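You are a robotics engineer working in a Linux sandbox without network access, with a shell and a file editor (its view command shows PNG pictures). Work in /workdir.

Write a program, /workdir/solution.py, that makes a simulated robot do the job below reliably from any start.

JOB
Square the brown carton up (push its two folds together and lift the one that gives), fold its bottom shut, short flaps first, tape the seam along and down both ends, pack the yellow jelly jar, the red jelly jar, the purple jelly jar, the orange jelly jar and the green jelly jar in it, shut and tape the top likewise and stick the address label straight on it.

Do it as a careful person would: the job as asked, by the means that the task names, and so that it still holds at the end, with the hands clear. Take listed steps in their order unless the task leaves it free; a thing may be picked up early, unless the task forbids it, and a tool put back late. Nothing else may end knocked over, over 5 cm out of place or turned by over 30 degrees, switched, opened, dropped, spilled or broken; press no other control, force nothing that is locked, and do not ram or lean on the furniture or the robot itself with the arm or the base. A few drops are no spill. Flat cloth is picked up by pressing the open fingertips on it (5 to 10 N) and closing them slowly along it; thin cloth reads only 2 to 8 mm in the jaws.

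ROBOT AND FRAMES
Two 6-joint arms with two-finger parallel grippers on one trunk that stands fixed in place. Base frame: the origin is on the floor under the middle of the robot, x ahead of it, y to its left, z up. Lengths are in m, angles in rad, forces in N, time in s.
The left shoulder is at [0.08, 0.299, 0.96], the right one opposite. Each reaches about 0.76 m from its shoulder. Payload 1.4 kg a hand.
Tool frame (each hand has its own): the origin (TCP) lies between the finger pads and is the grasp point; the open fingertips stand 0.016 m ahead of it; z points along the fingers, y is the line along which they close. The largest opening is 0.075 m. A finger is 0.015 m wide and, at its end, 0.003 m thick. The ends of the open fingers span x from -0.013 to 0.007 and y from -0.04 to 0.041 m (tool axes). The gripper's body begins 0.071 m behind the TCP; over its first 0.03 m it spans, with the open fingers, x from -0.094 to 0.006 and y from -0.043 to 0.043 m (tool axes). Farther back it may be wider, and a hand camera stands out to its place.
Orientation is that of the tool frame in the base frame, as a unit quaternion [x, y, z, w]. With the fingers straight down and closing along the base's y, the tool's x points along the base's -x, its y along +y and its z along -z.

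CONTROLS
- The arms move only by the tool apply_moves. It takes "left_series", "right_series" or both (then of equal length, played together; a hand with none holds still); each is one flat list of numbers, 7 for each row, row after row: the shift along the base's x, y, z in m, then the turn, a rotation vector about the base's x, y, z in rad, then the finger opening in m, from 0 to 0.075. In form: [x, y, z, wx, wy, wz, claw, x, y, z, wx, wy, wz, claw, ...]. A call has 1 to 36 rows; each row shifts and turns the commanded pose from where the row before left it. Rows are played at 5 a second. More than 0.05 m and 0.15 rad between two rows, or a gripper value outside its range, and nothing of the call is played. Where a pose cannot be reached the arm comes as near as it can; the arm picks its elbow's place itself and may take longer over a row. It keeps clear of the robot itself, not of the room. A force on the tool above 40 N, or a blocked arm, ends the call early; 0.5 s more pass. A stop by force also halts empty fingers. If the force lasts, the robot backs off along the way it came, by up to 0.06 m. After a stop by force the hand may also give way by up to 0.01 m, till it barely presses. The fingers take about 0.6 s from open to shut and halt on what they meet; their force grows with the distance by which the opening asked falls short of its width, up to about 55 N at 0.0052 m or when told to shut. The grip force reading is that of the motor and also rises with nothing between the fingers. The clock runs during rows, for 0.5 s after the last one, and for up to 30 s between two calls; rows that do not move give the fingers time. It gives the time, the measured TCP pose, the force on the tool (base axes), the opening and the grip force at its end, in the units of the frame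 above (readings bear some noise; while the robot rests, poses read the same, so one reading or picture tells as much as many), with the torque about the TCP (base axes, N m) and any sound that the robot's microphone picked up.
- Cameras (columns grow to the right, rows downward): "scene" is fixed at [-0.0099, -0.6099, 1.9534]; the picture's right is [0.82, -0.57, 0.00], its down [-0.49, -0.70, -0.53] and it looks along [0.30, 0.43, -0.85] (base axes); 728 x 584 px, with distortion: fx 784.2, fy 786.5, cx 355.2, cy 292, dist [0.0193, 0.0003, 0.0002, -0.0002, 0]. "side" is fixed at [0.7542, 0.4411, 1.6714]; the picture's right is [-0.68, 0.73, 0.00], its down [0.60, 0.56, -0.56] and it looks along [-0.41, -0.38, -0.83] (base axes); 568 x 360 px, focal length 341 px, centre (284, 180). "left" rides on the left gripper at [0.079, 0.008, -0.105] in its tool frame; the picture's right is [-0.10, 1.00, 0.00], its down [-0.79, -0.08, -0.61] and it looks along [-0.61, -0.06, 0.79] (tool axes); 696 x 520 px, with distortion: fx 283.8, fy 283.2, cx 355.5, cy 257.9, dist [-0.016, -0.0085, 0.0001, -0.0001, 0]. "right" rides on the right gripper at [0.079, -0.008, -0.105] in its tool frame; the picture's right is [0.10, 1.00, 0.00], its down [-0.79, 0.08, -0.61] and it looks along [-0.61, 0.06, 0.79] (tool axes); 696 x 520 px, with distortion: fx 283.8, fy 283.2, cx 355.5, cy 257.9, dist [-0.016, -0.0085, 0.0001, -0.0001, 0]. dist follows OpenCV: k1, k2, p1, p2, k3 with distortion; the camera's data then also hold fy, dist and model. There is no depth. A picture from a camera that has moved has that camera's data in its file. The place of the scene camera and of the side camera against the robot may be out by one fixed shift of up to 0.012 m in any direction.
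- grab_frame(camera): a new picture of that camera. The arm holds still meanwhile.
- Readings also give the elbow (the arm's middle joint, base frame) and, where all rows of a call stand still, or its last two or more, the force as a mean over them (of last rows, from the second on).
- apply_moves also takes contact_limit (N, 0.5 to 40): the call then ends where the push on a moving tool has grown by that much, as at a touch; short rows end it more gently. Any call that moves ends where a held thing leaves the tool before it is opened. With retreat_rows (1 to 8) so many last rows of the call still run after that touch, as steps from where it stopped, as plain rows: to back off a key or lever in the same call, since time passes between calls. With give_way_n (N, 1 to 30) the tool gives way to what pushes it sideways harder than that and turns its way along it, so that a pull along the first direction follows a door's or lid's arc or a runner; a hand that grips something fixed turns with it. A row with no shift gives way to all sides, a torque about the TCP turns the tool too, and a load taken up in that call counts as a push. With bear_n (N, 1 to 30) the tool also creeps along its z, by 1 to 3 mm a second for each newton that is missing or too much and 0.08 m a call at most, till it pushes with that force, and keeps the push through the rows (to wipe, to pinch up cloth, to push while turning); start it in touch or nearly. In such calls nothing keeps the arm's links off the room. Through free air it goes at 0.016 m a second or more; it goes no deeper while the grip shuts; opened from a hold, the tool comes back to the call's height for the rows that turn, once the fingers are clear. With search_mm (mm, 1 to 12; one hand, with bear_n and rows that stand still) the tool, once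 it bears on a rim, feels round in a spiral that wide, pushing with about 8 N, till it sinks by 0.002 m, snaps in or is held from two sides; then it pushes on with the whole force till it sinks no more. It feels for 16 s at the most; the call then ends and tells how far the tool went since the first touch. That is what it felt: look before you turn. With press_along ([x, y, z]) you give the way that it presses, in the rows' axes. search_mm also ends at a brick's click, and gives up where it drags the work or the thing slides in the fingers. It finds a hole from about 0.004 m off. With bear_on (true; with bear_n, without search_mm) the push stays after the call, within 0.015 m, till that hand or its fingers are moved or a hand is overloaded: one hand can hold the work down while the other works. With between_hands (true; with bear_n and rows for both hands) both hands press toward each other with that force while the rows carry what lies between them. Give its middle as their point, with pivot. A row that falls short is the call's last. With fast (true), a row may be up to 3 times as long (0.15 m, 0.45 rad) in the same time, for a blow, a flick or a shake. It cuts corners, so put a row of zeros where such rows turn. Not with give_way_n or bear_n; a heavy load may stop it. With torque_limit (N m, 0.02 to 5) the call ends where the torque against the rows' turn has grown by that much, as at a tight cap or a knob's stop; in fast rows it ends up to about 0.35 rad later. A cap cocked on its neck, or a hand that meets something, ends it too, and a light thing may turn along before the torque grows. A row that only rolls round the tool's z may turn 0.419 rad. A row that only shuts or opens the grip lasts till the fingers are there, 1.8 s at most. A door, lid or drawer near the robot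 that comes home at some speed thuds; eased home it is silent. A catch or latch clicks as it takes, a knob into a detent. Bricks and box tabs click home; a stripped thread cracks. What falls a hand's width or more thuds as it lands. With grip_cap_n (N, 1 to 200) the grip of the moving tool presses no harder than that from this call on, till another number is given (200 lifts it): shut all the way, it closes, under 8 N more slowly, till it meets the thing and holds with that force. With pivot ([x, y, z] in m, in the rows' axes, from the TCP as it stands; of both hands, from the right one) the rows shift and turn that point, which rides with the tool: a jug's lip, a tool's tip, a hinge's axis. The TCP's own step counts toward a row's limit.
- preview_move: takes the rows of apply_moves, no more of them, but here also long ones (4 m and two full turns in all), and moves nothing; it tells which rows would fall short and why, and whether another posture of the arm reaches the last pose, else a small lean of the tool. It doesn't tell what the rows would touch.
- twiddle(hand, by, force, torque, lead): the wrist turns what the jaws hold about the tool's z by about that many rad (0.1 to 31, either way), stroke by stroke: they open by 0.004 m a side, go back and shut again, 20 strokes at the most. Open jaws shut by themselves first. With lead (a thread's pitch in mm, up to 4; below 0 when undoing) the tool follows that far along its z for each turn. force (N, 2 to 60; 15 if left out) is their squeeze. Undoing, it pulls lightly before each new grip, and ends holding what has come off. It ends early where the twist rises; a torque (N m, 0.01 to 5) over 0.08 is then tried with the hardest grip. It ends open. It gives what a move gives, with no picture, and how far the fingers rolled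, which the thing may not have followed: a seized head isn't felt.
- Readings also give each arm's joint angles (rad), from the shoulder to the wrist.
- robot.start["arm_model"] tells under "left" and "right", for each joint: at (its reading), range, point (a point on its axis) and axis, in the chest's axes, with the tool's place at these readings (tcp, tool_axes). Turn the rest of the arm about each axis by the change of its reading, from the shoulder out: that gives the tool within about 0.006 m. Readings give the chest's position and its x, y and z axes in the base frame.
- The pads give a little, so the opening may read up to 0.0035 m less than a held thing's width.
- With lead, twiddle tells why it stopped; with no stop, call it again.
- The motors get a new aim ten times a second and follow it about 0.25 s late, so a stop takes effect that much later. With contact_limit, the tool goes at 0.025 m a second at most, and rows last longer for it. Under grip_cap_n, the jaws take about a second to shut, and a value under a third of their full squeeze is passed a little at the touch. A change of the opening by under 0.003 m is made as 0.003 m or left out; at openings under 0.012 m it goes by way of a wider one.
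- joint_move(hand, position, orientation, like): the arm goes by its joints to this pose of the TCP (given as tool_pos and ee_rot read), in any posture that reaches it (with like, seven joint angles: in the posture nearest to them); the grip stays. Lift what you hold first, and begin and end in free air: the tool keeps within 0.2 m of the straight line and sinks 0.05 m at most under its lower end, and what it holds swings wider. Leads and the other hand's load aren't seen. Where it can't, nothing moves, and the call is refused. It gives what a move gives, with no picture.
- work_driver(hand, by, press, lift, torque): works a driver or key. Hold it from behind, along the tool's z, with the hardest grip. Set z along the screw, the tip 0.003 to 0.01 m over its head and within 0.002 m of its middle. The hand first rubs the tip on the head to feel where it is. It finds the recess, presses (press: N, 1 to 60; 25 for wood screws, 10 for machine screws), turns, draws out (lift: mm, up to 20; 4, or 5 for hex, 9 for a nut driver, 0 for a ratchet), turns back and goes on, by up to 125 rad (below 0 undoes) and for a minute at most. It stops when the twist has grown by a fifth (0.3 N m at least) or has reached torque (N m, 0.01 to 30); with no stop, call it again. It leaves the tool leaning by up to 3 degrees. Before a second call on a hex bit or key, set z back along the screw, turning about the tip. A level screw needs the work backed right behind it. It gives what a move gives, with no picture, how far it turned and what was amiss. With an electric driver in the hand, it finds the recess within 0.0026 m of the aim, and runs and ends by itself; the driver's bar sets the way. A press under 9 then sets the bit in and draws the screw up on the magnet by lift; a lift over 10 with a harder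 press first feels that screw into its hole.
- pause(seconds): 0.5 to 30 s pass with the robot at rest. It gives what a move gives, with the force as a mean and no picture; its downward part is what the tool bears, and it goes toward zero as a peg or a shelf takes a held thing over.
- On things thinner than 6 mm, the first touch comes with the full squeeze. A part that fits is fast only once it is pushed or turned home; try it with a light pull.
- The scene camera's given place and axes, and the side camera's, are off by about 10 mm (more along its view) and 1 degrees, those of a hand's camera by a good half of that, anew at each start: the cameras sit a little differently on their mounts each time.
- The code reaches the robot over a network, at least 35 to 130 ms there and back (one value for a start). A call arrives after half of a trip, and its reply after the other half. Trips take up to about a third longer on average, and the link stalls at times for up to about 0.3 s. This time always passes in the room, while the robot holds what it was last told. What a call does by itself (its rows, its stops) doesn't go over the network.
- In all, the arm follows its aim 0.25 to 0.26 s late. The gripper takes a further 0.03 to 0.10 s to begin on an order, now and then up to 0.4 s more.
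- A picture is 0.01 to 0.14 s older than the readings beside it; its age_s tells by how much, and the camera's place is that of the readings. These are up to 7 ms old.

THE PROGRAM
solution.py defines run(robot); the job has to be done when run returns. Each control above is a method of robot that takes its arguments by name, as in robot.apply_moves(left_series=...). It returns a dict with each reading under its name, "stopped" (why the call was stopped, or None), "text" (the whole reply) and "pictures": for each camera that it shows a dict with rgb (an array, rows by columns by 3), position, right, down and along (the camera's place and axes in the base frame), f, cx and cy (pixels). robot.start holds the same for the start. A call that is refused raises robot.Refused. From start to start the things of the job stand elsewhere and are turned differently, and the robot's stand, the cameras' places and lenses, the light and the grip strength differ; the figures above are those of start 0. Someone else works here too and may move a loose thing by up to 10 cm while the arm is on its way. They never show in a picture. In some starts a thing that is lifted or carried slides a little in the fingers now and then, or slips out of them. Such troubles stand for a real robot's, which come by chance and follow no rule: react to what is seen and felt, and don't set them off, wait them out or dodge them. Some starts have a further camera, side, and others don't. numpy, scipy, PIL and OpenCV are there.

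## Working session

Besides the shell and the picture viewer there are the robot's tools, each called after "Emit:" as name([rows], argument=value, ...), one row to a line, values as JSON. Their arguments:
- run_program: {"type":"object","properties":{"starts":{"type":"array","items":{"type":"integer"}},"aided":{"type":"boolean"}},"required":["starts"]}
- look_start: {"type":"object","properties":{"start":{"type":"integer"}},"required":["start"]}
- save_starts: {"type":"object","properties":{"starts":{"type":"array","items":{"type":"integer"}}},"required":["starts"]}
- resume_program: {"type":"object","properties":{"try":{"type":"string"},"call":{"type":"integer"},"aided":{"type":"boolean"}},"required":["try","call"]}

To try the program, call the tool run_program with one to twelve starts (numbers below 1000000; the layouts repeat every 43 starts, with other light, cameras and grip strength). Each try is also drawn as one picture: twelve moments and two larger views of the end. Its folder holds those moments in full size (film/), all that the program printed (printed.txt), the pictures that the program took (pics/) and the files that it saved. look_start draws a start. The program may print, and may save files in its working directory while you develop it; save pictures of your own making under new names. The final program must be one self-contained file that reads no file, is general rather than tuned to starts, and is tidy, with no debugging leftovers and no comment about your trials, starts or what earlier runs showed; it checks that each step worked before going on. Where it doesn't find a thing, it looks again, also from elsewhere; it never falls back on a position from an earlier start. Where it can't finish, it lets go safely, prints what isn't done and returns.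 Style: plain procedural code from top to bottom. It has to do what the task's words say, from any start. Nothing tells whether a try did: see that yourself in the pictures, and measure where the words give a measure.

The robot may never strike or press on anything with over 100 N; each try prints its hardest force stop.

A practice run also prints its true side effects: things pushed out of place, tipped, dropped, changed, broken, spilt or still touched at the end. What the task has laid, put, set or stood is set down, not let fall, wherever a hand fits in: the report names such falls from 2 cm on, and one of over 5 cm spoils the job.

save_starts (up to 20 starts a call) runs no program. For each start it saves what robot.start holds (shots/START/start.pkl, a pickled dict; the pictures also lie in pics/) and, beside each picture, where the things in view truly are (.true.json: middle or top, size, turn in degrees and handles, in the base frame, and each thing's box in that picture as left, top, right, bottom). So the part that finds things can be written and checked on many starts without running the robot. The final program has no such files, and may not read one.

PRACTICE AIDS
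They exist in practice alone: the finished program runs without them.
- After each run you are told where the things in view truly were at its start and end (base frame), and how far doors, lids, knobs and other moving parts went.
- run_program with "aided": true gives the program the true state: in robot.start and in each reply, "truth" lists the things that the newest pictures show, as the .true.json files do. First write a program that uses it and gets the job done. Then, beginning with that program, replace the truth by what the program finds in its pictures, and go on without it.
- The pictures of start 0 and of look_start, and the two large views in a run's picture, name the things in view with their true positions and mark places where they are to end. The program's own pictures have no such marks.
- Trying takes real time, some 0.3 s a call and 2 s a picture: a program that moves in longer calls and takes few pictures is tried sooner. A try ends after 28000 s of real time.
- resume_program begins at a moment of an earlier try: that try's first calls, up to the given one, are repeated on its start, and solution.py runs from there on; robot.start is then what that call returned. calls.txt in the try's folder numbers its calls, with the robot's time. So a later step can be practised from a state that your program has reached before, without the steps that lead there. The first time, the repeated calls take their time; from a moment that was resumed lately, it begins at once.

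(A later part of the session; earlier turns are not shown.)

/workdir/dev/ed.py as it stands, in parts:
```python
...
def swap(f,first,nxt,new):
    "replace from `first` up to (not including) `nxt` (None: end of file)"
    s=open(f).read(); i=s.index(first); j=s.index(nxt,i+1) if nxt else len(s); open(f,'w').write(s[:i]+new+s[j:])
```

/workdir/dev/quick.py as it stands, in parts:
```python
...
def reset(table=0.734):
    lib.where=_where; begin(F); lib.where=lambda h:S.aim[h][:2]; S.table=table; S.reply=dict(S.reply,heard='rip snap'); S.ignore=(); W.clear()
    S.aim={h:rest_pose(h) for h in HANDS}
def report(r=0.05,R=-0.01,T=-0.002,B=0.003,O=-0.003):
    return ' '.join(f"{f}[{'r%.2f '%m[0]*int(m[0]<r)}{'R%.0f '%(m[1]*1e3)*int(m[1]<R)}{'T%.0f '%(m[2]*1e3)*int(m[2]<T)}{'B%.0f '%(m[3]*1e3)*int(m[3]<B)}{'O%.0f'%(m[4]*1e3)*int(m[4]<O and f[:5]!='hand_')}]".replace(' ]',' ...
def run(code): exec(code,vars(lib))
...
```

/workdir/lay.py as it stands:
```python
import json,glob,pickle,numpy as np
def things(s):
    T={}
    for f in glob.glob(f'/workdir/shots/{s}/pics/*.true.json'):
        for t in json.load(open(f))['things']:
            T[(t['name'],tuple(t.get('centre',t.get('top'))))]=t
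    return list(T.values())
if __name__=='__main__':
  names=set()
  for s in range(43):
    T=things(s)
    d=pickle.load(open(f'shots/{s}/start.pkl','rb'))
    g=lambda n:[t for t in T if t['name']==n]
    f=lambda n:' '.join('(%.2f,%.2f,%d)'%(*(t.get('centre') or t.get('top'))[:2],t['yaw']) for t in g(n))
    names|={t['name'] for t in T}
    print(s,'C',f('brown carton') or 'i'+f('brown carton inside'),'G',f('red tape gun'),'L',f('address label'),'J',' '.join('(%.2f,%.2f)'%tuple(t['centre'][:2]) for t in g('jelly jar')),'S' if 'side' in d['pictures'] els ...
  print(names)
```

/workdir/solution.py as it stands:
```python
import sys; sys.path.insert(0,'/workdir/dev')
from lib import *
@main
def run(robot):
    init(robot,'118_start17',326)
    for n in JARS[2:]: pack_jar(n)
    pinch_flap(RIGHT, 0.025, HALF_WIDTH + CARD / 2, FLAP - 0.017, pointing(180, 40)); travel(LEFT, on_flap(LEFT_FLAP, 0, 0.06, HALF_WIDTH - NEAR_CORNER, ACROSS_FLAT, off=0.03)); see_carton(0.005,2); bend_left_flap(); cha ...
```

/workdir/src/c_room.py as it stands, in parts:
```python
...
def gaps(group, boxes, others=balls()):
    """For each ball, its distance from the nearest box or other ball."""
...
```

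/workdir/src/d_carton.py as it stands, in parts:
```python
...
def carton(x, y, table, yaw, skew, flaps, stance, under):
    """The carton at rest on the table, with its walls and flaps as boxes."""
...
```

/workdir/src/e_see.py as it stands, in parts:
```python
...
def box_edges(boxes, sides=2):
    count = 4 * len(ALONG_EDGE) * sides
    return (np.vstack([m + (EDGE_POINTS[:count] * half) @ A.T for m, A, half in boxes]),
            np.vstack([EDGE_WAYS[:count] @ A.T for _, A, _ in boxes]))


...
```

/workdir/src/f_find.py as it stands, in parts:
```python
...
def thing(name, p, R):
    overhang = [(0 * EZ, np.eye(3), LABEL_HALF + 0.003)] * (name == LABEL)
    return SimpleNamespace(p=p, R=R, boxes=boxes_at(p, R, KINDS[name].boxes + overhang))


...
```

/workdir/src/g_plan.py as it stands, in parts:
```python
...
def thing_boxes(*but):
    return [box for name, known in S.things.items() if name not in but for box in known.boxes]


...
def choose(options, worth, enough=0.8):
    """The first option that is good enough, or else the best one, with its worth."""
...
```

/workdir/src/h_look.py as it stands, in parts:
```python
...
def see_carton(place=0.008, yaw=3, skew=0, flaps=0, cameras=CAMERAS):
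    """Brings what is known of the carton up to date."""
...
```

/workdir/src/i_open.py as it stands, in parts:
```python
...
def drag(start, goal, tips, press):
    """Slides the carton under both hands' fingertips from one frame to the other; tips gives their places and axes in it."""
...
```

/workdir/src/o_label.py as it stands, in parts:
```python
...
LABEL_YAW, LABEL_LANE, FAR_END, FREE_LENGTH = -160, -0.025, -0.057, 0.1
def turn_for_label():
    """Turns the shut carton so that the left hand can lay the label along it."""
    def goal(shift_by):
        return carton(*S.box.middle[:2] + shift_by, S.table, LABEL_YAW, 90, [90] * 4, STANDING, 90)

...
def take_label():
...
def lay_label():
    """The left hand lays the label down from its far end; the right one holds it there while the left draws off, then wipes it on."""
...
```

```bash
cd /workdir && cat src/n_jars.py src/o_label.py; cat dev/lib.py dev/sol.sh dev/steps.sh
```

```text
# ---------------------------------------------------------------- the jars

# For each hand, the places in the carton that it can fill: u, w, and the hand's heading and tilt there.
SLOTS = {LEFT: [(-0.075, -0.014, 0, -12), (0.075, -0.014, 180, -12), (0.0, -0.016, 0, -6)],
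         RIGHT: [(0.039, 0.042, -100, -12), (-0.039, 0.042, -90, -12), (0.0, -0.042, 75, -12)]}
PACKING_TILT, FLOOR = -12, 2 * CARD


def jar_grip(p, heading, tilt, claw=0.07):
    """From above the fingers hold the lid; from the side they reach farther round the jar."""
    R, height, short = pointing(heading, tilt), np.interp(tilt, (20, 60), (0.057, 0.043)), np.interp(tilt, (15, 45), (0.008, 0))
    return p + height * EZ - short * R[:, 2] + 0.003 * R[:, 0], R, claw, NO_PUSH


def jar_heading(hand, name, p, tilt):
    """The hand's heading for a jar that stands at p, and how well it fits."""
    outward = np.degrees(np.arctan2(*(p - ARM_BASE[hand])[1::-1]))
    boxes = thing_boxes(name) + carton_boxes()

    def worth(heading):
        goal = jar_grip(p, heading, tilt)
        return spare(hand, [goal, within_reach(hand, backed(goal, 0.06))], boxes) if reserve(hand, *goal[:2]) > 0 else -20

    return choose([outward + a * s for a in (0, 20, 40, 60, 75, 90, 100, 108) for s in (1, -1)], worth, 0.7)


def holds_jar(hand):
    return holds(hand, 0.04, 0.053)


def take_jar(hand, name, tilt):
    def grip_on(jar):
        heading, fit = jar_heading(hand, name, jar.p, tilt)
        if fit < 0.1:
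            raise Trouble(f"the {name} jar cannot be gripped")
        return jar_grip(jar.p, heading, tilt)

    goal = approach(hand, name, grip_on, 0.07)
    move(hand, within_reach(hand, backed(goal, 0.03)), speed=0.1)
    settle(hand, within=0.003)
    move(hand, goal, speed=0.06)
    settle(hand)
    close(hand)
    if not holds_jar(hand):
        raise Trouble(f"the {name} jar was missed")
    (place, R), p, axes = where(hand), S.things[name].p, goal[1] @ pointing(0, tilt).T
    hold(hand, name, p + axes[:, 1] * (axes[:, 1] @ (place - p)), axes)
    move(hand, *[within_reach(hand, bring(hand, held_pose(hand)[0] + z * EZ, axes)) for z in (0.02, 0.06, 0.1)], speed=0.12)


def carry_jar(hand, p, R):
    travel(hand, within_reach(hand, bring(hand, p, R)))
    if not holds_jar(hand):
        raise Trouble("a jar slipped out of the hand")


def hands_for(name):
    return sorted(HANDS, key=lambda hand: -SIDE[hand] * S.things[name].p[1])


def in_the_way(p):
    """Whether a jar there hinders opening the carton or turning it over."""
    swept = [box for skew in (2, OVERBEND) for box in lying(ground(S.box), skew).boxes] if S.box.skew < 10 else []
    return (p[0] < 0.63 and -0.22 < p[1] < 0.26) or gaps(balls((*p + 0.03 * EZ, JAR_RADIUS)), swept)[0] < 0.03


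def park_jar(name):
    """Stands the jar where it is out of the way and can be gripped for packing."""
    p, boxes = S.things[name].p, thing_boxes(name) + carton_boxes()

    def room(spot):
        return gaps(balls((*spot + 0.03 * EZ, JAR_RADIUS)), boxes)[0]

    for hand in hands_for(name):
        tilt, fit = choose(range(0, 80, 8), lambda t: jar_heading(hand, name, p, t)[1], 0.7)
        spots = [vec(x, y * SIDE[hand], S.table) for x in (0.37, 0.395, 0.42, 0.445) for y in np.arange(0.24, 0.57, 0.02)]
        spots = sorted((s for s in spots if room(s) > 0.015 and not in_the_way(s)), key=lambda s: 0.1 * np.linalg.norm(s - p) - min(room(s), 0.05))
        spot, room_there = choose(spots * int(fit > 0.3), lambda s: min(jar_heading(hand, name, s, t)[1] for t in (tilt, PACKING_TILT)), 0.7)
        if room_there > 0.3:
            break
    else:
        raise Trouble(f"the {name} jar cannot be moved")
    note("park", name, hand, tilt, spot)
    take_jar(hand, name, tilt)
    R = rot_z(rad(jar_heading(hand, name, spot, tilt)[0]))
    carry_jar(hand, spot + 0.1 * EZ, R)
    set_down(hand, spot, R, 0.07)
    move(hand, within_reach(hand, backed(S.aim[hand], 0.07)), speed=0.1)
    rest(hand)


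def packing_hand(name):
    """The hand that can grip the jar for packing and has a slot left, or None."""
    for hand in hands_for(name):
        if len(S.packed[hand]) < 3 and jar_heading(hand, name, S.things[name].p, PACKING_TILT)[1] > 0.5:
            return hand
    return None


def clear_the_way():
    for name in sorted(JARS, key=lambda n: S.things[n].p[0]):
        if in_the_way(S.things[name].p) or not packing_hand(name):
            park_jar(name)


def pack_jar(name):
    """Lowers the jar into the carton, over the middle at first and then into its slot."""
    def over_slot(height, inward):
        place = vec(u, w, height - WALL - CARD) - inward * unit((u, 2 * w, 0))
        return S.box.middle + S.box.axes @ place, S.box.axes @ rot_z(rad(heading))

    if not packing_hand(name):
        park_jar(name)
    hand = packing_hand(name)
    u, w, heading, tilt = SLOTS[hand][len(S.packed[hand])]
    take_jar(hand, name, tilt)
    carry_jar(hand, *over_slot(0.2, 0.02))
    see_carton(0.005, 2)
    way = [within_reach(hand, bring(hand, *over_slot(*step))) for step in ((0.2, 0.02), (0.15, 0.02), (0.11, 0.015), (0.085, 0.005), (0.05, 0.002))]
    for stretch in (way[:2], way[2:4], way[4:]):
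        move(hand, *stretch, speed=0.08)
        settle(hand, within=0.003, most=3)
        note("in", miss(hand)[:3] * 1000, herr(name, *held_pose(hand)), terr(S.box))
        if not holds_jar(hand) or np.linalg.norm(miss(hand)[:3]) > 0.012:
            raise Trouble(f"the {name} jar does not go in")
    set_down(hand, *over_slot(FLOOR, 0), 0.056)
    S.packed[hand].append(name)
    del S.things[name]
    move(hand, *[(p, R, 0.056, NO_PUSH) for p, R, _, _ in way[::-1][:-1]], speed=0.12)
    rest(hand)


# ---------------------------------------------------------------- the label

LABEL_YAW, LABEL_LANE, FAR_END, FREE_LENGTH = -160, -0.025, -0.057, 0.1


def turn_for_label():
    """Turns the shut carton so that the left hand can lay the label along it."""
    def goal(shift_by):
        return carton(*S.box.middle[:2] + shift_by, S.table, LABEL_YAW, 90, [90] * 4, STANDING, 90)

    def room(shift_by):
        edges = box_edges(goal(shift_by).boxes)[0]
        return gaps(np.c_[edges, np.zeros(len(edges))], thing_boxes()).min()

    see_carton(0.005, 2)
    by, _ = choose([(0, -y) for y in (0, 0.02, 0.04, 0.06)], room, 0.025)
    drag(S.box, goal(by), {LEFT: (vec(-0.075, 0, CARD + 0.002), pointing(125, 20)), RIGHT: (vec(0.075, 0, CARD + 0.002), pointing(190, 20))}, 5)
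    S.box = goal(by)
    rest(*HANDS)
    see_carton(0.01, 6)


def whiteness(p, R):
    """How much of the label's shape looks white there."""
    return colour_layer([look(camera) for camera in CAMERAS], p + patch(-0.045, 0.045, -0.03, 0.03)[None] @ R.T, "white").mean()


def label_grip(label):
    """Open jaws over and under the end that stands out from the feeder."""
    def at_tilt(tilt):
        return on(frame(label.p, label.R), (0.014 - LABEL_HALF[0], 0, 0), pointing(0, tilt, -90), 0.03)

    return at_tilt(choose((62, 56, 68, 50), lambda tilt: spare(LEFT, [at_tilt(tilt), backed(at_tilt(tilt), 0.08)]))[0])


def take_label():
    goal = approach(LEFT, LABEL, label_grip, 0.08)
    label = S.things[LABEL]
    move(LEFT, (goal[0] - 0.03 * label.R[:, 0], *goal[1:]), speed=0.06)
    settle(LEFT)
    move(LEFT, goal, speed=0.04)
    settle(LEFT)
    close(LEFT)
    move(LEFT, *[pose(LEFT, goal[0] + label.R @ by) for by in ((-0.01, 0, 0.015), (-0.03, 0, 0.055), (-0.05, 0, 0.115))], speed=0.035)
    travel(LEFT, laying(34, 0.05))
    note("white", whiteness(label.p, label.R), [t.get("centre") for t in truth(LABEL)])
    if whiteness(label.p, label.R) > 0.35:
        raise Trouble("the label stayed on the feeder")


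def laying(slope, up=0.0):
    """The left hand, which holds the label at this slope with its far end on the carton."""
    a = rad(slope)
    return at(FAR_END + FREE_LENGTH * np.cos(a), LABEL_LANE, 0.004 + up + FREE_LENGTH * np.sin(a), pointing(180, 68, -90))


def lay_label():
    """The left hand lays the label down from its far end; the right one holds it there while the left draws off, then wipes it on."""
    def wiper(along, up=0.0, press=0):
        return at(FAR_END + along, LABEL_LANE, 0.006 + up, R, 0.0, (0, 0, -press))

    see_carton(0.004, 1)
    move(LEFT, laying(34, 0.03), speed=0.05)
    settle(LEFT)
    move(LEFT, *[laying(slope) for slope in (34, 25, 15, 6)], speed=0.04)
    settle(LEFT)
    R, _ = choose([pointing(h, t, r) for t in (35, 25, 45) for h in (230, 215, 245) for r in (0, 90, -90)],
                  lambda R: spare(RIGHT, [at(FAR_END + s, LABEL_LANE, z, R) for s, z in ((0.02, 0.04), (0.05, 0.006))], (), other_arm(RIGHT)))
    note("wiper", _, [(t.get("centre"), t.get("yaw"), t.get("tilt")) for t in truth(LABEL)])
    travel(RIGHT, wiper(0.015, 0.04))
    settle(RIGHT)
    move(RIGHT, wiper(0.015), wiper(0.015, 0, 6), wiper(0.05, 0, 6), wiper(0.05, 0, 11), speed=0.04)
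    move(LEFT, *[pose(LEFT, claw=0.012)] * 3)
    back, place = S.box.axes[:, 0], S.aim[LEFT][0]
    move(LEFT, pose(LEFT, place + 0.04 * back), pose(LEFT, place + 0.055 * back + 0.04 * EZ), speed=0.03)
    rest(LEFT)
    move(RIGHT, wiper(0.05, 0, 5), wiper(0.108, 0, 5), wiper(0.108), wiper(0.108, 0.05), speed=0.04)
    rest(RIGHT)
    see_carton(0.004, 1)
    note("white", whiteness(S.box.middle + S.box.axes @ (0, LABEL_LANE, CARD), S.box.axes), truth(LABEL), [t.get("yaw") for t in truth("brown carton")])
# dev harness: production parts + logging, resume, cached calibration
import inspect,glob,os,json,pickle,sys,hashlib,time
for _f in sorted(glob.glob('/workdir/src/*.py')): exec(compile(open(_f).read(),_f,'exec'))
from PIL import Image
np.set_printoptions(precision=3,suppress=True,linewidth=200)
L,R_=LEFT,RIGHT
class D: n=0; hist={}; tag=''; quiet=False
def log(*a):
    with open('log.txt','a') as f: print(*a,file=f)
def truth(name): return [t for t in S.reply.get('truth',[]) if t['name']==name]
def t2m(p): return S.t2m[0]@vec(*p)+S.t2m[1]
def tsum():
    o={''.join(w[0] for w in t['name'].split()[2:4]):t['now'] for t in S.reply.get('truth',[]) if 'now' in t}
    return ' '.join(f'{k}{v:.0f}' for k,v in sorted(o.items()) if k not in('bw','lw') and (abs(v)>2 or k=='rw'))
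def cerr(b):
    "model minus truth: middle (mm, carton axes), yaw, skew, true tilt"
    t=truth('brown carton')
    if not t or not hasattr(S,'t2m') or 'centre' not in t[0]: return None
    c=t2m(t[0]['centre']); k=min((6,9),key=lambda k:np.linalg.norm(b.boxes[k][0]-c))
    w={x['name'].split()[2]:x['now'] for x in S.reply['truth'] if x['name'].endswith(' wall')}
    sk=w.get('right',w.get('left',180-w.get('back',180-b.skew))); sk=sk if k==6 and (b.skew-90)*(sk-90)>-50 or b.skew<60 else 180-sk if b.under>45 else sk
    dy=(b.yaw-t[0]['yaw']-np.degrees(rotvec(S.t2m[0])[2])+90)%180-90; A=rot_z(-rad(dy))@b.axes
    mid=c+(1 if k==6 else -1)*A@vec(HALF_WIDTH*np.cos(rad(sk)),HALF_WIDTH*np.sin(rad(sk))+CARD/2,0)+A[:,2]*WALL/2
    return np.r_[(b.middle-mid)@b.axes*1000,dy,b.skew-sk,t[0]['tilt']]
def terr(b):
    e=cerr(b)
    return '' if e is None else f"err{e[:3].round().astype(int)} y{e[3]:.1f} s{e[4]:.0f} t{e[5]:.0f}".replace('[ ','[')
def herr(name,p,R):
    "model minus truth (mm, thing axes)"
    if not hasattr(S,'t2m'): return ''
    f=lambda x:str((x*1000).round().astype(int)).replace('[ ','[')
    if name==GUN:
        t=truth('red tape gun')
        if not t or 'handles' not in t[0]: return ''
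        a,b=(vec(-.1383,.0499,0)-(t2m(t[0]['centre'])-p)@R),(vec(-.232,.033,0)-(t2m(t[0]['handles'][0])-p)@R)
        return 'h'+f(b)+'r'+f(b+(a-b)*2.5)
    t=truth('address label' if name==LABEL else 'jelly jar'); c=p+R@vec(0,0,0.0325*(name!=LABEL))
    return f(min(((c-t2m(x['centre']))@R for x in t if 'centre' in x),key=np.linalg.norm,default=0*EZ))
def snap():
    D.hist[D.n]=pickle.dumps({k:v for k,v in vars(S).items() if k not in('robot','reply','views')})
    with open('hist.pkl','ab') as f: pickle.dump((D.n,D.hist[D.n]),f)
_call,_play,_look,_anchor=call,play,look,anchor
def call(name,**a):
    if name=='grab_frame' and S.swaying: call('pause',seconds=0.5)
    snap(); r=_call(name,**a); D.n+=1
    if name=='grab_frame':
        p=r['pictures'][a['camera']]; os.makedirs('my',exist_ok=True); Image.fromarray(p['rgb']).save(f"my/{D.n:03d}_{a['camera']}.png")
    return r
def show(hs,tag=''):
    r=S.reply; out=f"#{D.n} [{r['time_s']:.0f}] {tag} "
    for h in hs:
        p,R=where(h); c,Rc=S.aim[h][:2]
        out+=f"{h[0].upper()}{p} e{((p-c)*1000).round().astype(int)} r{np.degrees(np.linalg.norm(rotvec(R@Rc.T))):.0f} F{np.round(force(h)).astype(int)} o{opening(h)*1000:.0f} g{r[h+'_gripper_force']:.0f} "
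    if r['stopped']: out+=' STOP '+str(r['stopped'])[:80]
    for k in r:
        if 'reach' in k or 'leant' in k or 'sound' in k or 'hear' in k: out+=f' {k[:60] if 'leant' in k else k[:24]}:{str(r[k])[:90]}'
    log(' '.join(out.split()).replace('[ ','['))
def caller(): return [f.function for f in inspect.stack(0)[2:] if f.function not in('move','move_both','go','shift','steer','<listcomp>')][0][:12]
def play(rows,**kw):
    for h,v in rows.items():
        m=min(v,key=lambda w:reserve(h,*w[:2]))
        if reserve(h,*m[:2])<0: log('  !reserve',h,round(reserve(h,*m[:2]),2),motor_angles(h,*m[:2])[0].round(2))
        if reserve(h,*m[:2])<-0.08: raise Trouble('reach')
    r=_play(rows,**kw)
    pickle.dump((D.n,S.command,{k:v for k,v in S.reply.items() if k!='pictures'},caller()),open('replies.pkl','ab'))
    if not D.quiet or r or any('reach' in k or 'leant' in k for k in S.reply): show(rows,caller())
    return r
def note(*a): log(f'{D.n}:',' '.join(' '.join(str(x.round(1) if isinstance(x,np.ndarray) and abs(x).max()>1 else x) for x in a).split()).replace('np.float64',''))
def look(hand,picture=None):
    v=_look(hand,picture)
    v['file']=os.path.abspath(f'my/{D.n:03d}_{hand}')
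    if picture is None: pickle.dump({k:x for k,x in v.items() if k not in('rgb','smooth','free')},open(f"my/{D.n:03d}_{hand}.pkl",'wb'))
    return v
grab=look
def revive(V):
    S.held=getattr(S,'held',{h:balls() for h in HANDS})
    for i,v in enumerate(V):
        v['smooth']=cv2.GaussianBlur(v['rgb'].astype(np.float32),(0,0),0.7); v.setdefault('claw',0.075)
        if 'other arm' in v: v['arms']=v['other arm']
        if 'arms' not in v:
            o=V[i^1] if len(V)==20 else None; v['arms']=arm_balls(o['hand'],o['joints']+S.errors[o['hand']][:6],0.075) if o else balls()
        v['free']=free_pixels(v)
    return V
def lean(V): return [{k:x for k,x in v.items() if k not in('smooth','free')} for v in V]
_follow=follow_carton
def follow_carton(views,box,*spread):
    t0=time.time(); b,sc=_follow(views,box,*spread)
    pickle.dump(([v['file'] for v in views],box,spread,b,S.reply.get('truth',[]),getattr(S,'t2m',None)),open(f'my/{D.n:03d}_track.pkl','wb'))
    note(f'see {sc:.2f} ({b.middle[0]:.3f},{b.middle[1]:.3f}) t{(b.table-S.table)*1000:.0f} y{b.yaw:.0f} s{b.skew:.0f}',b.flaps.round().astype(int),'|',terr(b),tsum())
    return b,sc
_calibrate=calibrate
def calibrate():
    f=S.cache
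    if os.path.exists(f):
        e,S.doubt,S.points,V=pickle.load(open(f,'rb')); S.errors.update(e); S.aim={h:(*where(h),WIDE,NO_PUSH) for h in HANDS}; return revive(V)
    V=_calibrate(); pickle.dump((S.errors,S.doubt,S.points,lean(V)),open(f,'wb')); return V
def init(robot,src=None,n=None):
    begin(robot); D.n=0; D.hist={}; D.quiet=True
    if src:
        src=glob.glob(f'/workdir/runs/{src}*')[0]; f=open(src+'/hist.pkl','rb')
        try:
            while 1: k,v=pickle.load(f); D.hist[k]=v
        except EOFError: pass
        with open('hist.pkl','wb') as g:
            for k in D.hist:
                if k<n: pickle.dump((k,D.hist[k]),g)
        vars(S).update(pickle.loads(D.hist[n])); S.trim={h:v.copy() for h,v in S.trim.items()}; D.n=n; S.grip=getattr(S,'grip',{h:None for h in HANDS}); return
    key=hashlib.md5(repr([robot.start['left_tool_pos'],robot.start['right_tool_pos'],robot.start['pictures']['left']['f']]).encode()).hexdigest()[:8]
    os.makedirs('/workdir/cache',exist_ok=True); S.cache=f'/workdir/cache/{key}.pkl'; log(os.getcwd(),key); f=S.cache+'2'
    if os.path.exists(f):
        vars(S).update(pickle.load(open(f,'rb'))); S.aim={h:(*where(h),WIDE,NO_PUSH) for h in HANDS}; rest(*HANDS)
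    else:
        T0=robot.start.get('truth',[]); n0=note; globals()['note']=lambda *a:None; survey(); globals()['note']=n0
        P=np.array([t['centre'] for t in T0 if t['name'] in('jelly jar','address label') and 'centre' in t])
        if len(P)>2:
            M=np.array([t.p+EZ*0.032*(n!=LABEL) for n,t in S.things.items() if n!=GUN]); Q=M[cdist(P,M).argmin(1)]
            a,b=P-P.mean(0),Q-Q.mean(0); A=rot_z(np.arctan2(np.cross(a,b)[:,2].sum(),(a*b)[:,:2].sum())); S.t2m=(A,Q.mean(0)-A@P.mean(0))
        pickle.dump({k:getattr(S,k) for k in('errors','box','things','table','t2m') if hasattr(S,k)},open(f,'wb'))
def tip(p,R,off=(0,0,0.016)): return np.array(p)-R@np.array(off)
T=0.7345
def main(f):
    def run(robot):
        try: f(robot)
        except BaseException:
            import traceback; e=sys.exc_info(); log('FAIL',repr(e[1])[:300],' < '.join(f'{f.name}:{f.lineno}' for f in traceback.extract_tb(e[2])[::-1]))
        finally: snap(); log('end',D.n,round(S.reply['time_s']))
    return run
def why(hand,ws,boxes=(),others=balls()):
    "per waypoint: reserve(joint) and least gaps in mm (ball index)"
    o=[]
    for w in ws:
        q,st=motor_angles(hand,*w[:2]); m=np.minimum(q-JOINT_LOW,JOINT_HIGH-q); g=pose_balls(hand,w); s=f'r{reserve(hand,*w[:2]):.2f}j{m.argmin() if m.min()<8*st else "S"}'
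        for n,a in (('T',([slab(S.table)],balls())),('R',(ROBOT_BOXES,balls())),('B',(boxes,balls())),('O',([],others))):
            d=gaps(g,*a)
            if d.min()<0.02: k=(d/np.minimum(0.4*g[:,3],0.01)).argmin(); s+=f' {n}{d[k]*1000:.0f}#{k}'
        o.append(s)
    return ' | '.join(o)
#!/bin/bash
# sol.sh 'body lines' : writes a dev solution.py
{ echo "import sys; sys.path.insert(0,'/workdir/dev')"; echo "from lib import *"; echo "@main"; echo "def run(robot):"; echo "$1" | sed 's/^/    /'; } > /workdir/solution.py
OPEN="for _ in range(4):
    slide_carton(); open_carton()
    if S.box.skew>25: break
stand_up((0.43,0.03),-120); square_up()"
SHUT="bend_left_flap(); change_holding_hand(); fold_right_flap(); straddle_short_flaps(); fold_long_flaps()"
TOP="pinch_flap(RIGHT, 0.025, HALF_WIDTH + CARD / 2, FLAP - 0.017, pointing(180, 40)); travel(LEFT, on_flap(LEFT_FLAP, 0, 0.06, HALF_WIDTH - NEAR_CORNER, ACROSS_FLAT, off=0.03)); see_carton(0.005,2)"
```

```bash
cd /workdir && cat dev/dry.py dev/quick.py dev/t.py dev/layouts.py logs.sh z.sh dev/ed.py dev/data.py dev/post.py dev/retrack.py
```

```text
"dry run of solution.py on a kinematic stand-in: catches reach problems and typos"
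import sys,os,pickle,glob,shutil,re
os.makedirs('/tmp/dry/my',exist_ok=True); os.chdir('/tmp/dry'); [os.remove(f) for f in glob.glob('*.*')]
sys.path.insert(0,'/workdir/dev'); import lib; from lib import *
class Fake:
    class Refused(Exception): pass
    def __init__(s,n):
        s.start=pickle.load(open(f'/workdir/shots/{n}/start.pkl','rb')); s.r=dict(s.start); s.t=0; s.pics=s.start['pictures']; s.r.pop('pictures'); s.r['truth']=[]; s.r['stopped']=None; s.r['heard']='rip snap'
    def sync(s):
        for h in HANDS:
            p,R=S.command[h]; q=inverse(h,p,R)[0]
            if S.aim[h][3].any() or S.load[h][0]: q=q-torques(h,q,S.aim[h][3])/STIFFNESS
            k=SIDE[h]; p,R=forward(h,q)
            s.r[h+'_joint angles']=[-k*q[0],q[1],0,q[2],q[3],k*q[4]+np.pi/2,-k*q[5]]; s.r[h+'_tool_pos']=p.tolist(); s.r[h+'_ee_rot']=Rotation.from_matrix(R).as_quat().tolist(); s.r[h+'_opening']=S.aim[h][2]; S.joints[h]=q
        S.reply=s.r
    def apply_moves(s,**k): s.r['time_s']+=0.5+max(len(v) for n,v in k.items() if 'series' in n)/35; return s.r
    def joint_move(s,**k): return s.r
    def pause(s,**k): return s.r
    def grab_frame(s,camera): return {**s.r,'pictures':{camera:s.pics[camera]}}
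F=Fake(os.environ.get("START",17)); _p=lib._play; W={}
def _play(rows,**k):
    fn=[f.function for f in inspect.stack(0)[2:] if f.function not in('move','move_both','go','shift','settle','play')][0]
    for h,v in rows.items():
        for i in list(range(0,len(v),3))+[len(v)-1]:
            o=rows[OTHER[h]][i] if OTHER[h] in rows else S.aim[OTHER[h]]; g=pose_balls(h,v[i])
            m=W.setdefault((fn,h[0]),[9]*4)
            for j,x in enumerate((reserve(h,*v[i][:2]),gaps(g,ROBOT_BOXES).min(),gaps(g,[],pose_balls(OTHER[h],o)).min(),gaps(g,thing_boxes()+(carton_boxes() if os.environ.get('CB') else [])).min())): m[j]=min(m[j],x)
    r=_p(rows,**k); F.sync(); return r
lib._play=_play; _i=lib.init
def init(*a,**k): _i(*a,**k); F.sync()
lib.init=init
lib._call=lambda name,**a: getattr(F,name)(**a)
lib.call=lib._call; lib.S.swaying=False; lib.snap=lambda:None
lib.follow_carton=lambda v,b,*a:(b,0.7+b.skew*1e-3); _pin=lib.pin_lip; lib.pin_lip=lambda *a:_pin(*a) or True
lib.see_carton=lambda *a,**k:None; lib.holds=lambda *a:True; lib.see_thing=lambda *a,**k:True; lib.see_held=lambda *a,**k:None
def report(): return ' '.join(f"{f}.{h}[{'r%.2f '%m[0]*int(m[0]<0.15)}{'R%.0f '%(m[1]*1e3)*int(m[1]<0)}{'O%.0f '%(m[2]*1e3)*int(m[2]<0)}{'B%.0f'%(m[3]*1e3)*int(m[3]<0.003)}]" for (f,h),m in W.items() if m[0]<0.15 or min(m[1:3])<0 or m[3]<0.003)
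if __name__=='__main__':
    g={}; exec(open(sys.argv[1] if len(sys.argv)>1 else '/workdir/solution.py').read(),g); g['run'](F)
    t=open('log.txt').read() if os.path.exists('log.txt') else ''
    print(t if os.environ.get('V') else '\n'.join([l for l in t.split('\n') if '!' in l or 'FAIL' in l or l[:3]=='end'][-6:])); print(report())
"teleporting stand-in: checks only the waypoints. quick(body) -> {function.hand: [reserve, robot gap, table gap, things gap]}"
import sys,os; os.makedirs('/tmp/dry/my',exist_ok=True); os.chdir('/tmp/dry')
sys.path.insert(0,'/workdir/dev'); import lib; from lib import *
class F: start=pickle.load(open('/workdir/shots/17/start.pkl','rb'))
W={}
def record(h,w):
    f=sys._getframe(2)
    while f.f_code.co_name in('move','move_both','go','shift','<listcomp>','together','ease','close','roll','fold','unfold','set_down','let_go_of_flap','pinch_flap'): f=f.f_back
    g=pose_balls(h,w); m=W.setdefault(f.f_code.co_name[:14]+'.'+h[0],[9]*5)
    for j,x in enumerate((reserve(h,*w[:2]),gaps(g,ROBOT_BOXES).min(),gaps(g,[slab(S.table)]).min(),gaps(g,thing_boxes(*S.ignore)).min(),gaps(g,[],other_arm(h)).min())): m[j]=min(m[j],x)
def move_both(paths,speed=0,**k):
    for h,p in paths.items():
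        for w in p:
            if w is not S.aim[h]: record(h,w)
            S.aim[h]=w
def travel(h,w,**k): move_both({h:[w]})
no=lambda *a,**k:None
for k,v in dict(move_both=move_both,travel=travel,where=lambda h:S.aim[h][:2],settle=no,see_carton=no,note=no,holds=lambda *a:True,see_thing=lambda *a:True,look=no,
                follow_carton=lambda v,b,*a:(b,0.7+b.skew*1e-3),tsum=no,herr=no,terr=no).items(): setattr(lib,k,v)
_pin=lib.pin_lip; lib.pin_lip=lambda *a:_pin(*a) or True
_where=where
def reset(table=0.734):
    lib.where=_where; begin(F); lib.where=lambda h:S.aim[h][:2]; S.table=table; S.reply=dict(S.reply,heard='rip snap'); S.ignore=(); W.clear()
    S.aim={h:rest_pose(h) for h in HANDS}
def report(r=0.05,R=-0.01,T=-0.002,B=0.003,O=-0.003):
    return ' '.join(f"{f}[{'r%.2f '%m[0]*int(m[0]<r)}{'R%.0f '%(m[1]*1e3)*int(m[1]<R)}{'T%.0f '%(m[2]*1e3)*int(m[2]<T)}{'B%.0f '%(m[3]*1e3)*int(m[3]<B)}{'O%.0f'%(m[4]*1e3)*int(m[4]<O and f[:5]!='hand_')}]".replace(' ]',']') for f,m in W.items() if m[0]<r or m[1]<R or m[2]<T or m[3]<B or m[4]<O and f[:5]!='hand_')
def run(code): exec(code,vars(lib))
SHUT="bend_left_flap(); change_holding_hand(); fold_right_flap(); straddle_short_flaps(); fold_long_flaps()"
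from quick import *
lib.whiteness=lambda *a:0; lib.truth=lambda *a:[]; lib.note=lambda *a:print(a[:2],end='') if a[0]=='wiper' else 0
for ly in (-150,-160,-170,-180):
  for lane in (-0.025,0.025):
    reset(); S.box=carton(0.415,0.025,S.table,-118,90,[90]*4,STANDING,90); S.things[LABEL]=thing(LABEL,vec(0.54,0.32,0.809),np.eye(3)); lib.LABEL_YAW=ly; lib.LABEL_LANE=lane
    run('turn_for_label(); take_label(); lay_label()'); print(ly,lane,report(r=0.1,R=0.005,O=0.005))
import sys; sys.path.insert(0,'/workdir/dev')
from data import *
TAB=0.734
def layout(s):
    g=lambda n:tr(s,n)
    c=(g('brown carton') or g('brown carton inside'))[0]; b=carton(0,0,TAB,c['yaw'],2,[0]*4,LYING,0); o=vec(*(c.get('centre') or vec(*c['top'])+rot_z(rad(c['yaw']+90))@vec(0.045,0,0))[:2])-b.boxes[6][0][:2]
    b=carton(*o,TAB,c['yaw'],2,[0]*4,LYING,0)
    t=(g('red tape gun') or [dict(yaw=0,centre=(0.5,-0.3))])[0]; G=rot_z(rad(t['yaw'])); gun=(vec(*t['centre'][:2],TAB+0.03)-G@vec(-0.1383,0.0499,0),G)
    l=(g('address label') or [dict(yaw=-90,centre=(0.55,0.3,0.815))])[0]; return b,gun,l,[vec(*j['centre'][:2],TAB) for j in g('jelly jar')]
if __name__=='__main__':
    ims=[]; k=260
    P=lambda p:(int((0.62-p[1])*k),int((0.78-p[0])*k))
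    def rect(im,m,A,h,col):
        cv2.polylines(im,[cv2.convexHull(np.array([P(m+A@(c*h)) for c in CORNERS]))],True,col,1)
    names={}
    for s in range(43):
        im=np.full((int(0.56*k),int(1.24*k),3),255,np.uint8)
        try: b,gun,l,J=layout(s)
        except Exception as e: print(s,repr(e)); continue
        for bx in b.boxes: rect(im,*bx,(150,100,30))
        for bx in boxes_at(*gun,gun_shape(GUN_DIMS)[1]): rect(im,*bx,(255,0,0))
        for j in J: cv2.circle(im,P(j),6,(0,150,0),-1)
        for t in lay.things(s):
            n=t['name']
            if 'carton' in n or 'jar' in n or 'gun' in n or 'size' not in t: continue
            names.setdefault(n,[]).append(t['size']); rect(im,vec(*(t.get('centre') or t['top'])),rot_z(rad(t['yaw'])),vec(*t['size'])/2,(0,0,255) if 'label' in n else (120,120,120))
        rect(im,vec(0.425,0.02,0),rot_z(rad(-126)),vec(0.11,0.075,0),(255,0,255))
        cv2.putText(im,str(s),(2,12),0,0.45,(0,0,0)); im[-1]=0; im[:,-1]=0; ims.append(im)
    pack(ims,1620); print({n:(len(v),np.max(v,0)) for n,v in names.items()})
#!/bin/bash
# logs of all tries of the newest run (or run $1)
P=${1:-$(ls runs | sort -V | tail -1 | cut -d_ -f1)}
for R in $(ls -d /workdir/runs/${P}_* | sort -V); do echo "== $(basename $R)"; grep -v '^/' $R/log.txt | grep -E "${G:-.}" | cut -c1-${W:-200} | tail -${N:-40}; done
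#!/bin/bash
# z.sh scale file:l,t,r,b ...   (files in newest run's my/, or run/file)
R=$(ls -d /workdir/runs/* | sort -V | tail -1); python3 - $R "$@" <<'P'
import sys,glob
from PIL import Image,ImageDraw
R=sys.argv[1]; sc=float(sys.argv[2]); ims=[]
for a in sys.argv[3:]:
    f,_,b=a.partition(':')
    fs=sorted(glob.glob('/workdir/runs/'+f.split('/')[0]+'*/my/'+f.split('/')[1]+'*.png') if '/' in f else glob.glob(R+'/my/'+f+'*.png'))
    for f in fs:
        im=Image.open(f)
        if b: im=im.crop(tuple(map(int,b.split(','))))
        im=im.resize((int(im.width*sc),int(im.height*sc)),Image.LANCZOS); ImageDraw.Draw(im).text((2,2),f.split('/')[-1],fill='yellow'); ims.append(im)
x=y=h=0; pos=[]
for im in ims:
    if x and x+im.width>1500: x=0; y+=h; h=0
    pos.append((x,y)); x+=im.width; h=max(h,im.height)
o=Image.new('RGB',(max(p[0]+i.width for p,i in zip(pos,ims)),y+h))
for p,im in zip(pos,ims): o.paste(im,p)
o.save('/workdir/v/m.png')
P
import os; os.chdir('/workdir')
def sub(f,a,b,n=1):
    s=open(f).read(); assert s.count(a)==n,(f,a,s.count(a)); open(f,'w').write(s.replace(a,b))
def swap(f,first,nxt,new):
    "replace from `first` up to (not including) `nxt` (None: end of file)"
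    s=open(f).read(); i=s.index(first); j=s.index(nxt,i+1) if nxt else len(s); open(f,'w').write(s[:i]+new+s[j:])
import sys; sys.path.insert(0,'/workdir/dev'); sys.path.insert(0,'/workdir')
from ortho import *
import lay
def surveys():
    out={}
    for r in sorted(glob.glob('/workdir/runs/*_start*')):
        try: k=open(r+'/log.txt').readline().split()
        except: continue
        if len(k)==2 and len(k[1])==8 and os.path.exists(f'/workdir/cache/{k[1]}.pkl'): out[int(r.split('start')[1])]=f'/workdir/cache/{k[1]}.pkl'
    return out
def use(s):
    S.errors,S.doubt,S.points,S.views=pickle.load(open(surveys()[s],'rb')); return revive(S.views)

def overlay(v,outline,scale=1.0,margin=25,color=(0,255,0),crop=True):
    keep,px,nm,st=across_edges(v,outline,2)
    if len(keep)<3: return None
    lo=np.maximum(px.min(0)-margin,0).astype(int) if crop else np.zeros(2,int); hi=(px.max(0)+margin).astype(int) if crop else (9999,9999)
    im=cv2.resize(v['rgb'][lo[1]:hi[1],lo[0]:hi[0]],None,fx=scale,fy=scale,interpolation=cv2.INTER_CUBIC)
    for p,n,s in zip((px-lo+0.5)*scale-0.5,nm,st.max(1)):
        t=n[::-1]*(1,-1)*3; cv2.line(im,tuple(((p-t)*16).astype(int)),tuple(((p+t)*16).astype(int)),color if s>5 else (255,0,255),1,cv2.LINE_AA,4)
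    return im
def pack(ims,W=1500):
    x=y=h=0; pos=[]; ims=[i for i in ims if i is not None]
    for im in ims:
        if x and x+im.shape[1]>W: x=0; y+=h; h=0
        pos.append((x,y)); x+=im.shape[1]; h=max(h,im.shape[0])
    o=np.zeros((y+h,max(p[0]+i.shape[1] for p,i in zip(pos,ims)),3),np.uint8)
    for (x,y),im in zip(pos,ims): o[y:y+im.shape[0],x:x+im.shape[1]]=im if im.ndim==3 else im[...,None]
    Image.fromarray(o).save('/workdir/v/m.png')
def tr(s,name): return [t for t in lay.things(s) if t['name']==name]
"post.py RUN(e.g. 105_start17 or - for newest) from to : tips in the carton's frame (mm), miss from aim, forces, truth per call"
import sys; sys.path.insert(0,'/workdir/dev')
from lib import *
def stream(f):
    f=open(f,'rb')
    try:
        while 1: yield pickle.load(f)
    except EOFError: pass
def opened(r):
    r=sorted(glob.glob('/workdir/runs/'+('' if r=='-' else r)+'*'))[-1]
    return r,dict(stream(r+'/hist.pkl')),{x[0]:x[2:] for x in stream(r+'/replies.pkl')}
def state(H,P,n):
    vars(S).update(pickle.loads(H[n])); S.reply=P[max(k for k in P if k<=n)][0]
if __name__=='__main__':
    r,H,P=opened(sys.argv[1]); last={}
    for n in range(int(sys.argv[2]),int(sys.argv[3])+1):
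        if n not in P or n not in H: continue
        state(H,P,n); o=f"{n} {P[n][1] if len(P[n])>1 else ''} "; b=ground(S.box) if S.box.stance[2,2]<.5 and not os.environ.get('B') else S.box
        for h in HANDS:
            p,R=where(h); t=tip_in(b,h); a=(S.aim[h][0]+S.aim[h][1]@TIP-b.middle)@b.axes
            if h not in last or np.linalg.norm(p-last[h])>0.0007: o+=f"{h[0].upper()}{(t*1e3).round().astype(int)} e{((t-a)*1e3).round().astype(int)} r{np.degrees(np.linalg.norm(rotvec(R@S.aim[h][1].T))):.0f} F{(force(h)@b.axes).round().astype(int)} o{opening(h)*1e3:.0f} "
            last[h]=p
        print(' '.join((o+'| '+terr(S.box)+' '+tsum()+(' STOP' if S.reply['stopped'] else '')+' '+str(S.reply.get('heard',''))).split()).replace('[ ','['))
"retrack.py RUN call flapspread : repeat a carton fit offline"
import sys; sys.path.insert(0,'/workdir/dev')
from post import *
import lib
def views_of(r,n):
    files,box,spread,b,tr,t2m=pickle.load(open(f'{r}/my/{n:03d}_track.pkl','rb')); V=[]
    for f in files:
        f=r+'/my/'+os.path.basename(f); v=pickle.load(open(f+'.pkl','rb')); v['rgb']=np.array(Image.open(f+'.png')); V.append(v)
    return revive(V),box,spread,b,tr
def draw(V,outs,name='/workdir/v/m.png',scale=0.7):
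    ims=[]
    for v in V:
        im=v['rgb'].copy()
        for o,c in zip(outs,((0,255,0),(255,0,255))):
            k,px,_,_=across_edges(v,o,2)
            for p in px: cv2.circle(im,tuple(int(x) for x in p),2,c,-1)
        ims.append(cv2.resize(im[:520],None,fx=scale,fy=scale))
    Image.fromarray(np.hstack(ims)).save(name)
def load(r,ns):
    V=[]
    for n in ns:
        f=glob.glob(f'{r}/my/{n:03d}_*.png')[0][:-4]; v=pickle.load(open(f+'.pkl','rb')); v['rgb']=np.array(Image.open(f+'.png')); V.append(v)
    return revive(V)
def zoom(v,outs,at,half=60,k=5):
    c=project(v,at)[0].astype(int); l,t=np.maximum(c-half,0); im=cv2.resize(v['rgb'][t:t+2*half,l:l+2*half],None,fx=k,fy=k,interpolation=cv2.INTER_CUBIC)
    for o,col in zip(outs,((0,255,0),(255,0,255),(0,255,255))):
        for p in across_edges(v,o,2)[1]: cv2.circle(im,tuple(int(x) for x in (p-(l,t)+0.5)*k),2,col,-1)
    return im
if __name__=='__main__':
    r,H,P=opened(sys.argv[1]); n=int(sys.argv[2]); state(H,P,n); V,box,spread,b,tr=views_of(r,n); S.reply['truth']=tr
    t=time.time(); b,sc=lib._follow(V,box,*spread[:3],eval(sys.argv[3])); print(round(sc,2),b.flaps.round(),terr(b),tsum(),round(time.time()-t,1))
    for k in range(2): print(k,[round(agreement(V,carton_outline(remade(b,np.where(np.arange(9)==5+k,a,numbers(b))))),3) for a in range(0,111,8)])
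    draw(V,[carton_outline(b)])
```

```bash
cd /workdir && cat > dev/t.py <<'E'
from quick import *
lib.whiteness=lambda *a:0; lib.truth=lambda *a:[]; lib.note=lambda *a:print(a[:2],end='') if a[0]=='wiper' else 0
for ly in (-160,-165,-170):
  for x in (0.415,0.435,0.45):
    reset(); S.box=carton(x,0.025,S.table,-118,90,[90]*4,STANDING,90); S.things[LABEL]=thing(LABEL,vec(0.54,0.32,0.809),np.eye(3)); lib.LABEL_YAW=ly
    run('turn_for_label(); take_label(); lay_label()'); print(ly,x,report(r=0.1,R=0.005,O=0.005))
E
cd dev && python3 t.py; cd ..; python3 - <<'E'
import sys; sys.path.insert(0,'/workdir')
import lay
for t in lay.things(17):
    if 'label' in t['name'] or 'place' in t['name']: print(t)
E
```

```text
('wiper', 1)-160 0.415 take_label.l[B-8] lay_label.l[R-11]
('wiper', 1)-160 0.435 drag.l[O5] drag.r[O5] take_label.l[B-8] lay_label.l[R-3]
('wiper', 1)-160 0.45 drag.l[O4] drag.r[O4] take_label.l[B-8] lay_label.l[R3]
('wiper', 1)-165 0.415 drag.l[O1] take_label.l[B-8] lay_label.l[R-13]
('wiper', 1)-165 0.435 drag.l[O2] drag.r[O5] take_label.l[B-8] lay_label.l[R-5]
('wiper', 1)-165 0.45 drag.l[O2] drag.r[O4] take_label.l[B-8] lay_label.l[R1]
('wiper', 1)-170 0.415 drag.l[O-3] take_label.l[B-8] lay_label.l[R-6]
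('wiper', 1)-170 0.435 drag.l[O-2] drag.r[O2] take_label.l[B-8] lay_label.l[R2]
('wiper', 1)-170 0.45 drag.l[r0.09 O-2] drag.r[O-2] take_label.l[B-8]
{'name': 'address label', 'centre': [0.54, 0.305, 0.815], 'size': [0.076, 0.114, 0.0], 'yaw': -90.0, 'tilt': 0, 'foot_top_z': [0.814, 0.816], 'box': [281, 381, 287, 390]}
{'name': 'label feeder', 'centre': [0.566, 0.305, 0.777], 'size': [0.12, 0.118, 0.075], 'yaw': -90.0, 'tilt': 0, 'foot_top_z': [0.74, 0.815], 'box': [281, 323, 307, 396]}
```

```bash
cd /workdir && python3 - <<'E'
import sys; sys.path.insert(0,'dev')
from ed import *
swap('src/o_label.py','    def goal(shift_by):','    drag(S.box','''    def goal(y):
        return carton(0.445, y, S.table, LABEL_YAW, 90, [90] * 4, STANDING, 90)

    def room(y):
        edges = box_edges(goal(y).boxes)[0]
        return gaps(np.c_[edges, np.zeros(len(edges))], thing_boxes()).min()

    see_carton(0.005, 2)
    by, _ = choose((0.02, 0, -0.02, -0.04), room, 0.025)
''')
E
dev/sol.sh "init(robot,'120_start17',618); rest(RIGHT); turn_for_label(); take_label(); lay_label()"; python3 dev/dry.py
```

```text
FAIL Trouble('the label stayed on the feeder') take_label:50 < run:5 < run:123
end 618 37
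```

Emit:
resume_program(try="runs/120_start17", call=618, aided=true)

```text
start 17: the program ran to its end; ended at 1200 s after 31 calls; force stops 0; side effects: pc label is still touched; picture: runs/121_start17/film.png
truly, at the start (base frame, m): brown carton middle [0.445, 0.085, 0.742], turned -90.0 degrees; jelly jar middle [0.331, 0.439, 0.772], turned 65.0 degrees; brown carton inside top [0.4, 0.085, 0.818], turned -90.0 degrees; jelly jar middle [0.409, 0.342, 0.772], turned -115.0 degrees; jelly jar middle [0.426, 0.441, 0.772], turned -154.0 degrees; jelly jar middle [0.51, -0.43, 0.772], turned -110.0 degrees; jelly jar middle [0.369, -0.496, 0.772], turned 27.0 degrees; address label middle [0.54, 0.305, 0.815], turned -90.0 degrees; red tape gun middle [0.489, -0.303, 0.769], turned 5.0 degrees; parcel twine middle [0.61, -0.49, 0.778], turned -90.0 degrees; brown carton right bottom flap middle [0.36, -0.1, 0.744], turned to -0.0 degrees (shut 90.0, open 0.0); gift tag box middle [0.57, 0.535, 0.755], turned -82.0 degrees; brown carton right wall middle [0.445, -0.1, 0.744], turned to 2.0 degrees (shut 90.0, open 0.0); brown carton back bottom flap middle [0.356, -0.065, 0.751], turned to 0.0 degrees (shut 90.0, open 0.0); brown carton back wall middle [0.445, -0.065, 0.751], turned to 178.0 degrees (shut 90.0, open 0.0); label feeder middle [0.566, 0.305, 0.777], turned -90.0 degrees
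truly, at the end (base frame, m): brown carton middle [0.494, -0.069, 0.792], turned -146.0 degrees; jelly jar middle [0.506, 0.049, 0.78], turned -107.0 degrees; brown carton inside top [0.451, -0.005, 0.748], turned -146.0 degrees; jelly jar middle [0.38, -0.038, 0.78], turned -88.0 degrees; jelly jar middle [0.439, 0.007, 0.776], turned 38.0 degrees; jelly jar middle [0.439, -0.063, 0.78], turned -71.0 degrees; jelly jar middle [0.504, -0.017, 0.779], turned -178.0 degrees; address label middle [0.479, 0.305, 0.896], turned -90.0 degrees; label feeder middle [0.566, 0.305, 0.777], turned -90.0 degrees; brown carton back wall middle [0.406, 0.057, 0.792], turned to 91.2 degrees (shut 90.0, open 0.0); brown carton back top flap middle [0.427, 0.026, 0.843], turned to 90.3 degrees (shut 90.0, open 0.0); brown carton left top flap middle [0.512, 0.034, 0.839], turned to 90.0 degrees (shut 90.0, open 0.0); brown carton left wall middle [0.543, 0.056, 0.792], turned to 88.8 degrees (shut 90.0, open 0.0); brown carton right top flap middle [0.388, -0.046, 0.839], turned to 90.0 degrees (shut 90.0, open 0.0); gift tag box middle [0.57, 0.535, 0.755], turned -82.0 degrees; brown carton right wall middle [0.357, -0.068, 0.792], turned to 88.8 degrees (shut 90.0, open 0.0)
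truly, parts that move: brown carton right bottom flap turns from 90 (shut) to 0 (open) degrees: -0 at the start, -0 to 89.9 on the way, 89.7 at the end; brown carton right wall turns from 90 (shut) to 0 (open) degrees: 2 at the start, 2 to 88.9 on the way, 88.8 at the end; brown carton back bottom flap turns from 90 (shut) to 0 (open) degrees: 0 at the start, 0 to 90.2 on the way, 90 at the end; brown carton back wall turns from 90 (shut) to 0 (open) degrees: 178 at the start, 91.1 to 178 on the way, 91.2 at the end; brown carton right top flap turns from 90 (shut) to 0 (open) degrees: 0.5 at the start, 0.5 to 109.7 on the way, 90 at the end; brown carton back top flap turns from 90 (shut) to 0 (open) degrees: 0.4 at the start, -8 to 90.3 on the way, 90.3 at the end; brown carton left top flap turns from 90 (shut) to 0 (open) degrees: -0.5 at the start, -0.5 to 104.6 on the way, 90 at the end; brown carton left wall turns from 90 (shut) to 0 (open) degrees: 88.9 at the start, 88.8 to 88.9 on the way, 88.8 at the end
```

```bash
cd /workdir && W=400 ./logs.sh; ls runs/121*/my; ./z.sh 0.7 64
```

```text
== 121_start17
623: see 0.59 (0.411,0.025) t-0 y-121 s90 [90 90 93 89] | err[1 -1 3] y0.1 s-2 t90 bt90 ft90 lb90 lt90 rt90 rw89
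639: see 0.61 (0.459,0.007) t-0 y-144 s90 [90 90 90 90] | err[2 1 3] y0.5 s-1 t90 bt90 ft90 lt90 rt90 rw89
643: address label 0.91 0.63
643: thing address label [-1 0 1]
  !reserve left -0.1 [-1.05  1.12  0.62  1.63  1.15 -0.27]
FAIL Trouble('reach') play:63 < move_both:154 < move:162 < travel:102 < take_label:47 < run:5 < run:123
end 649 1200
621_left.pkl
621_left.png
622_right.pkl
622_right.png
623_scene.pkl
623_scene.png
623_track.pkl
637_left.pkl
637_left.png
638_right.pkl
638_right.png
639_scene.pkl
639_scene.png
639_track.pkl
642_left.pkl
642_left.png
643_scene.pkl
643_scene.png
```

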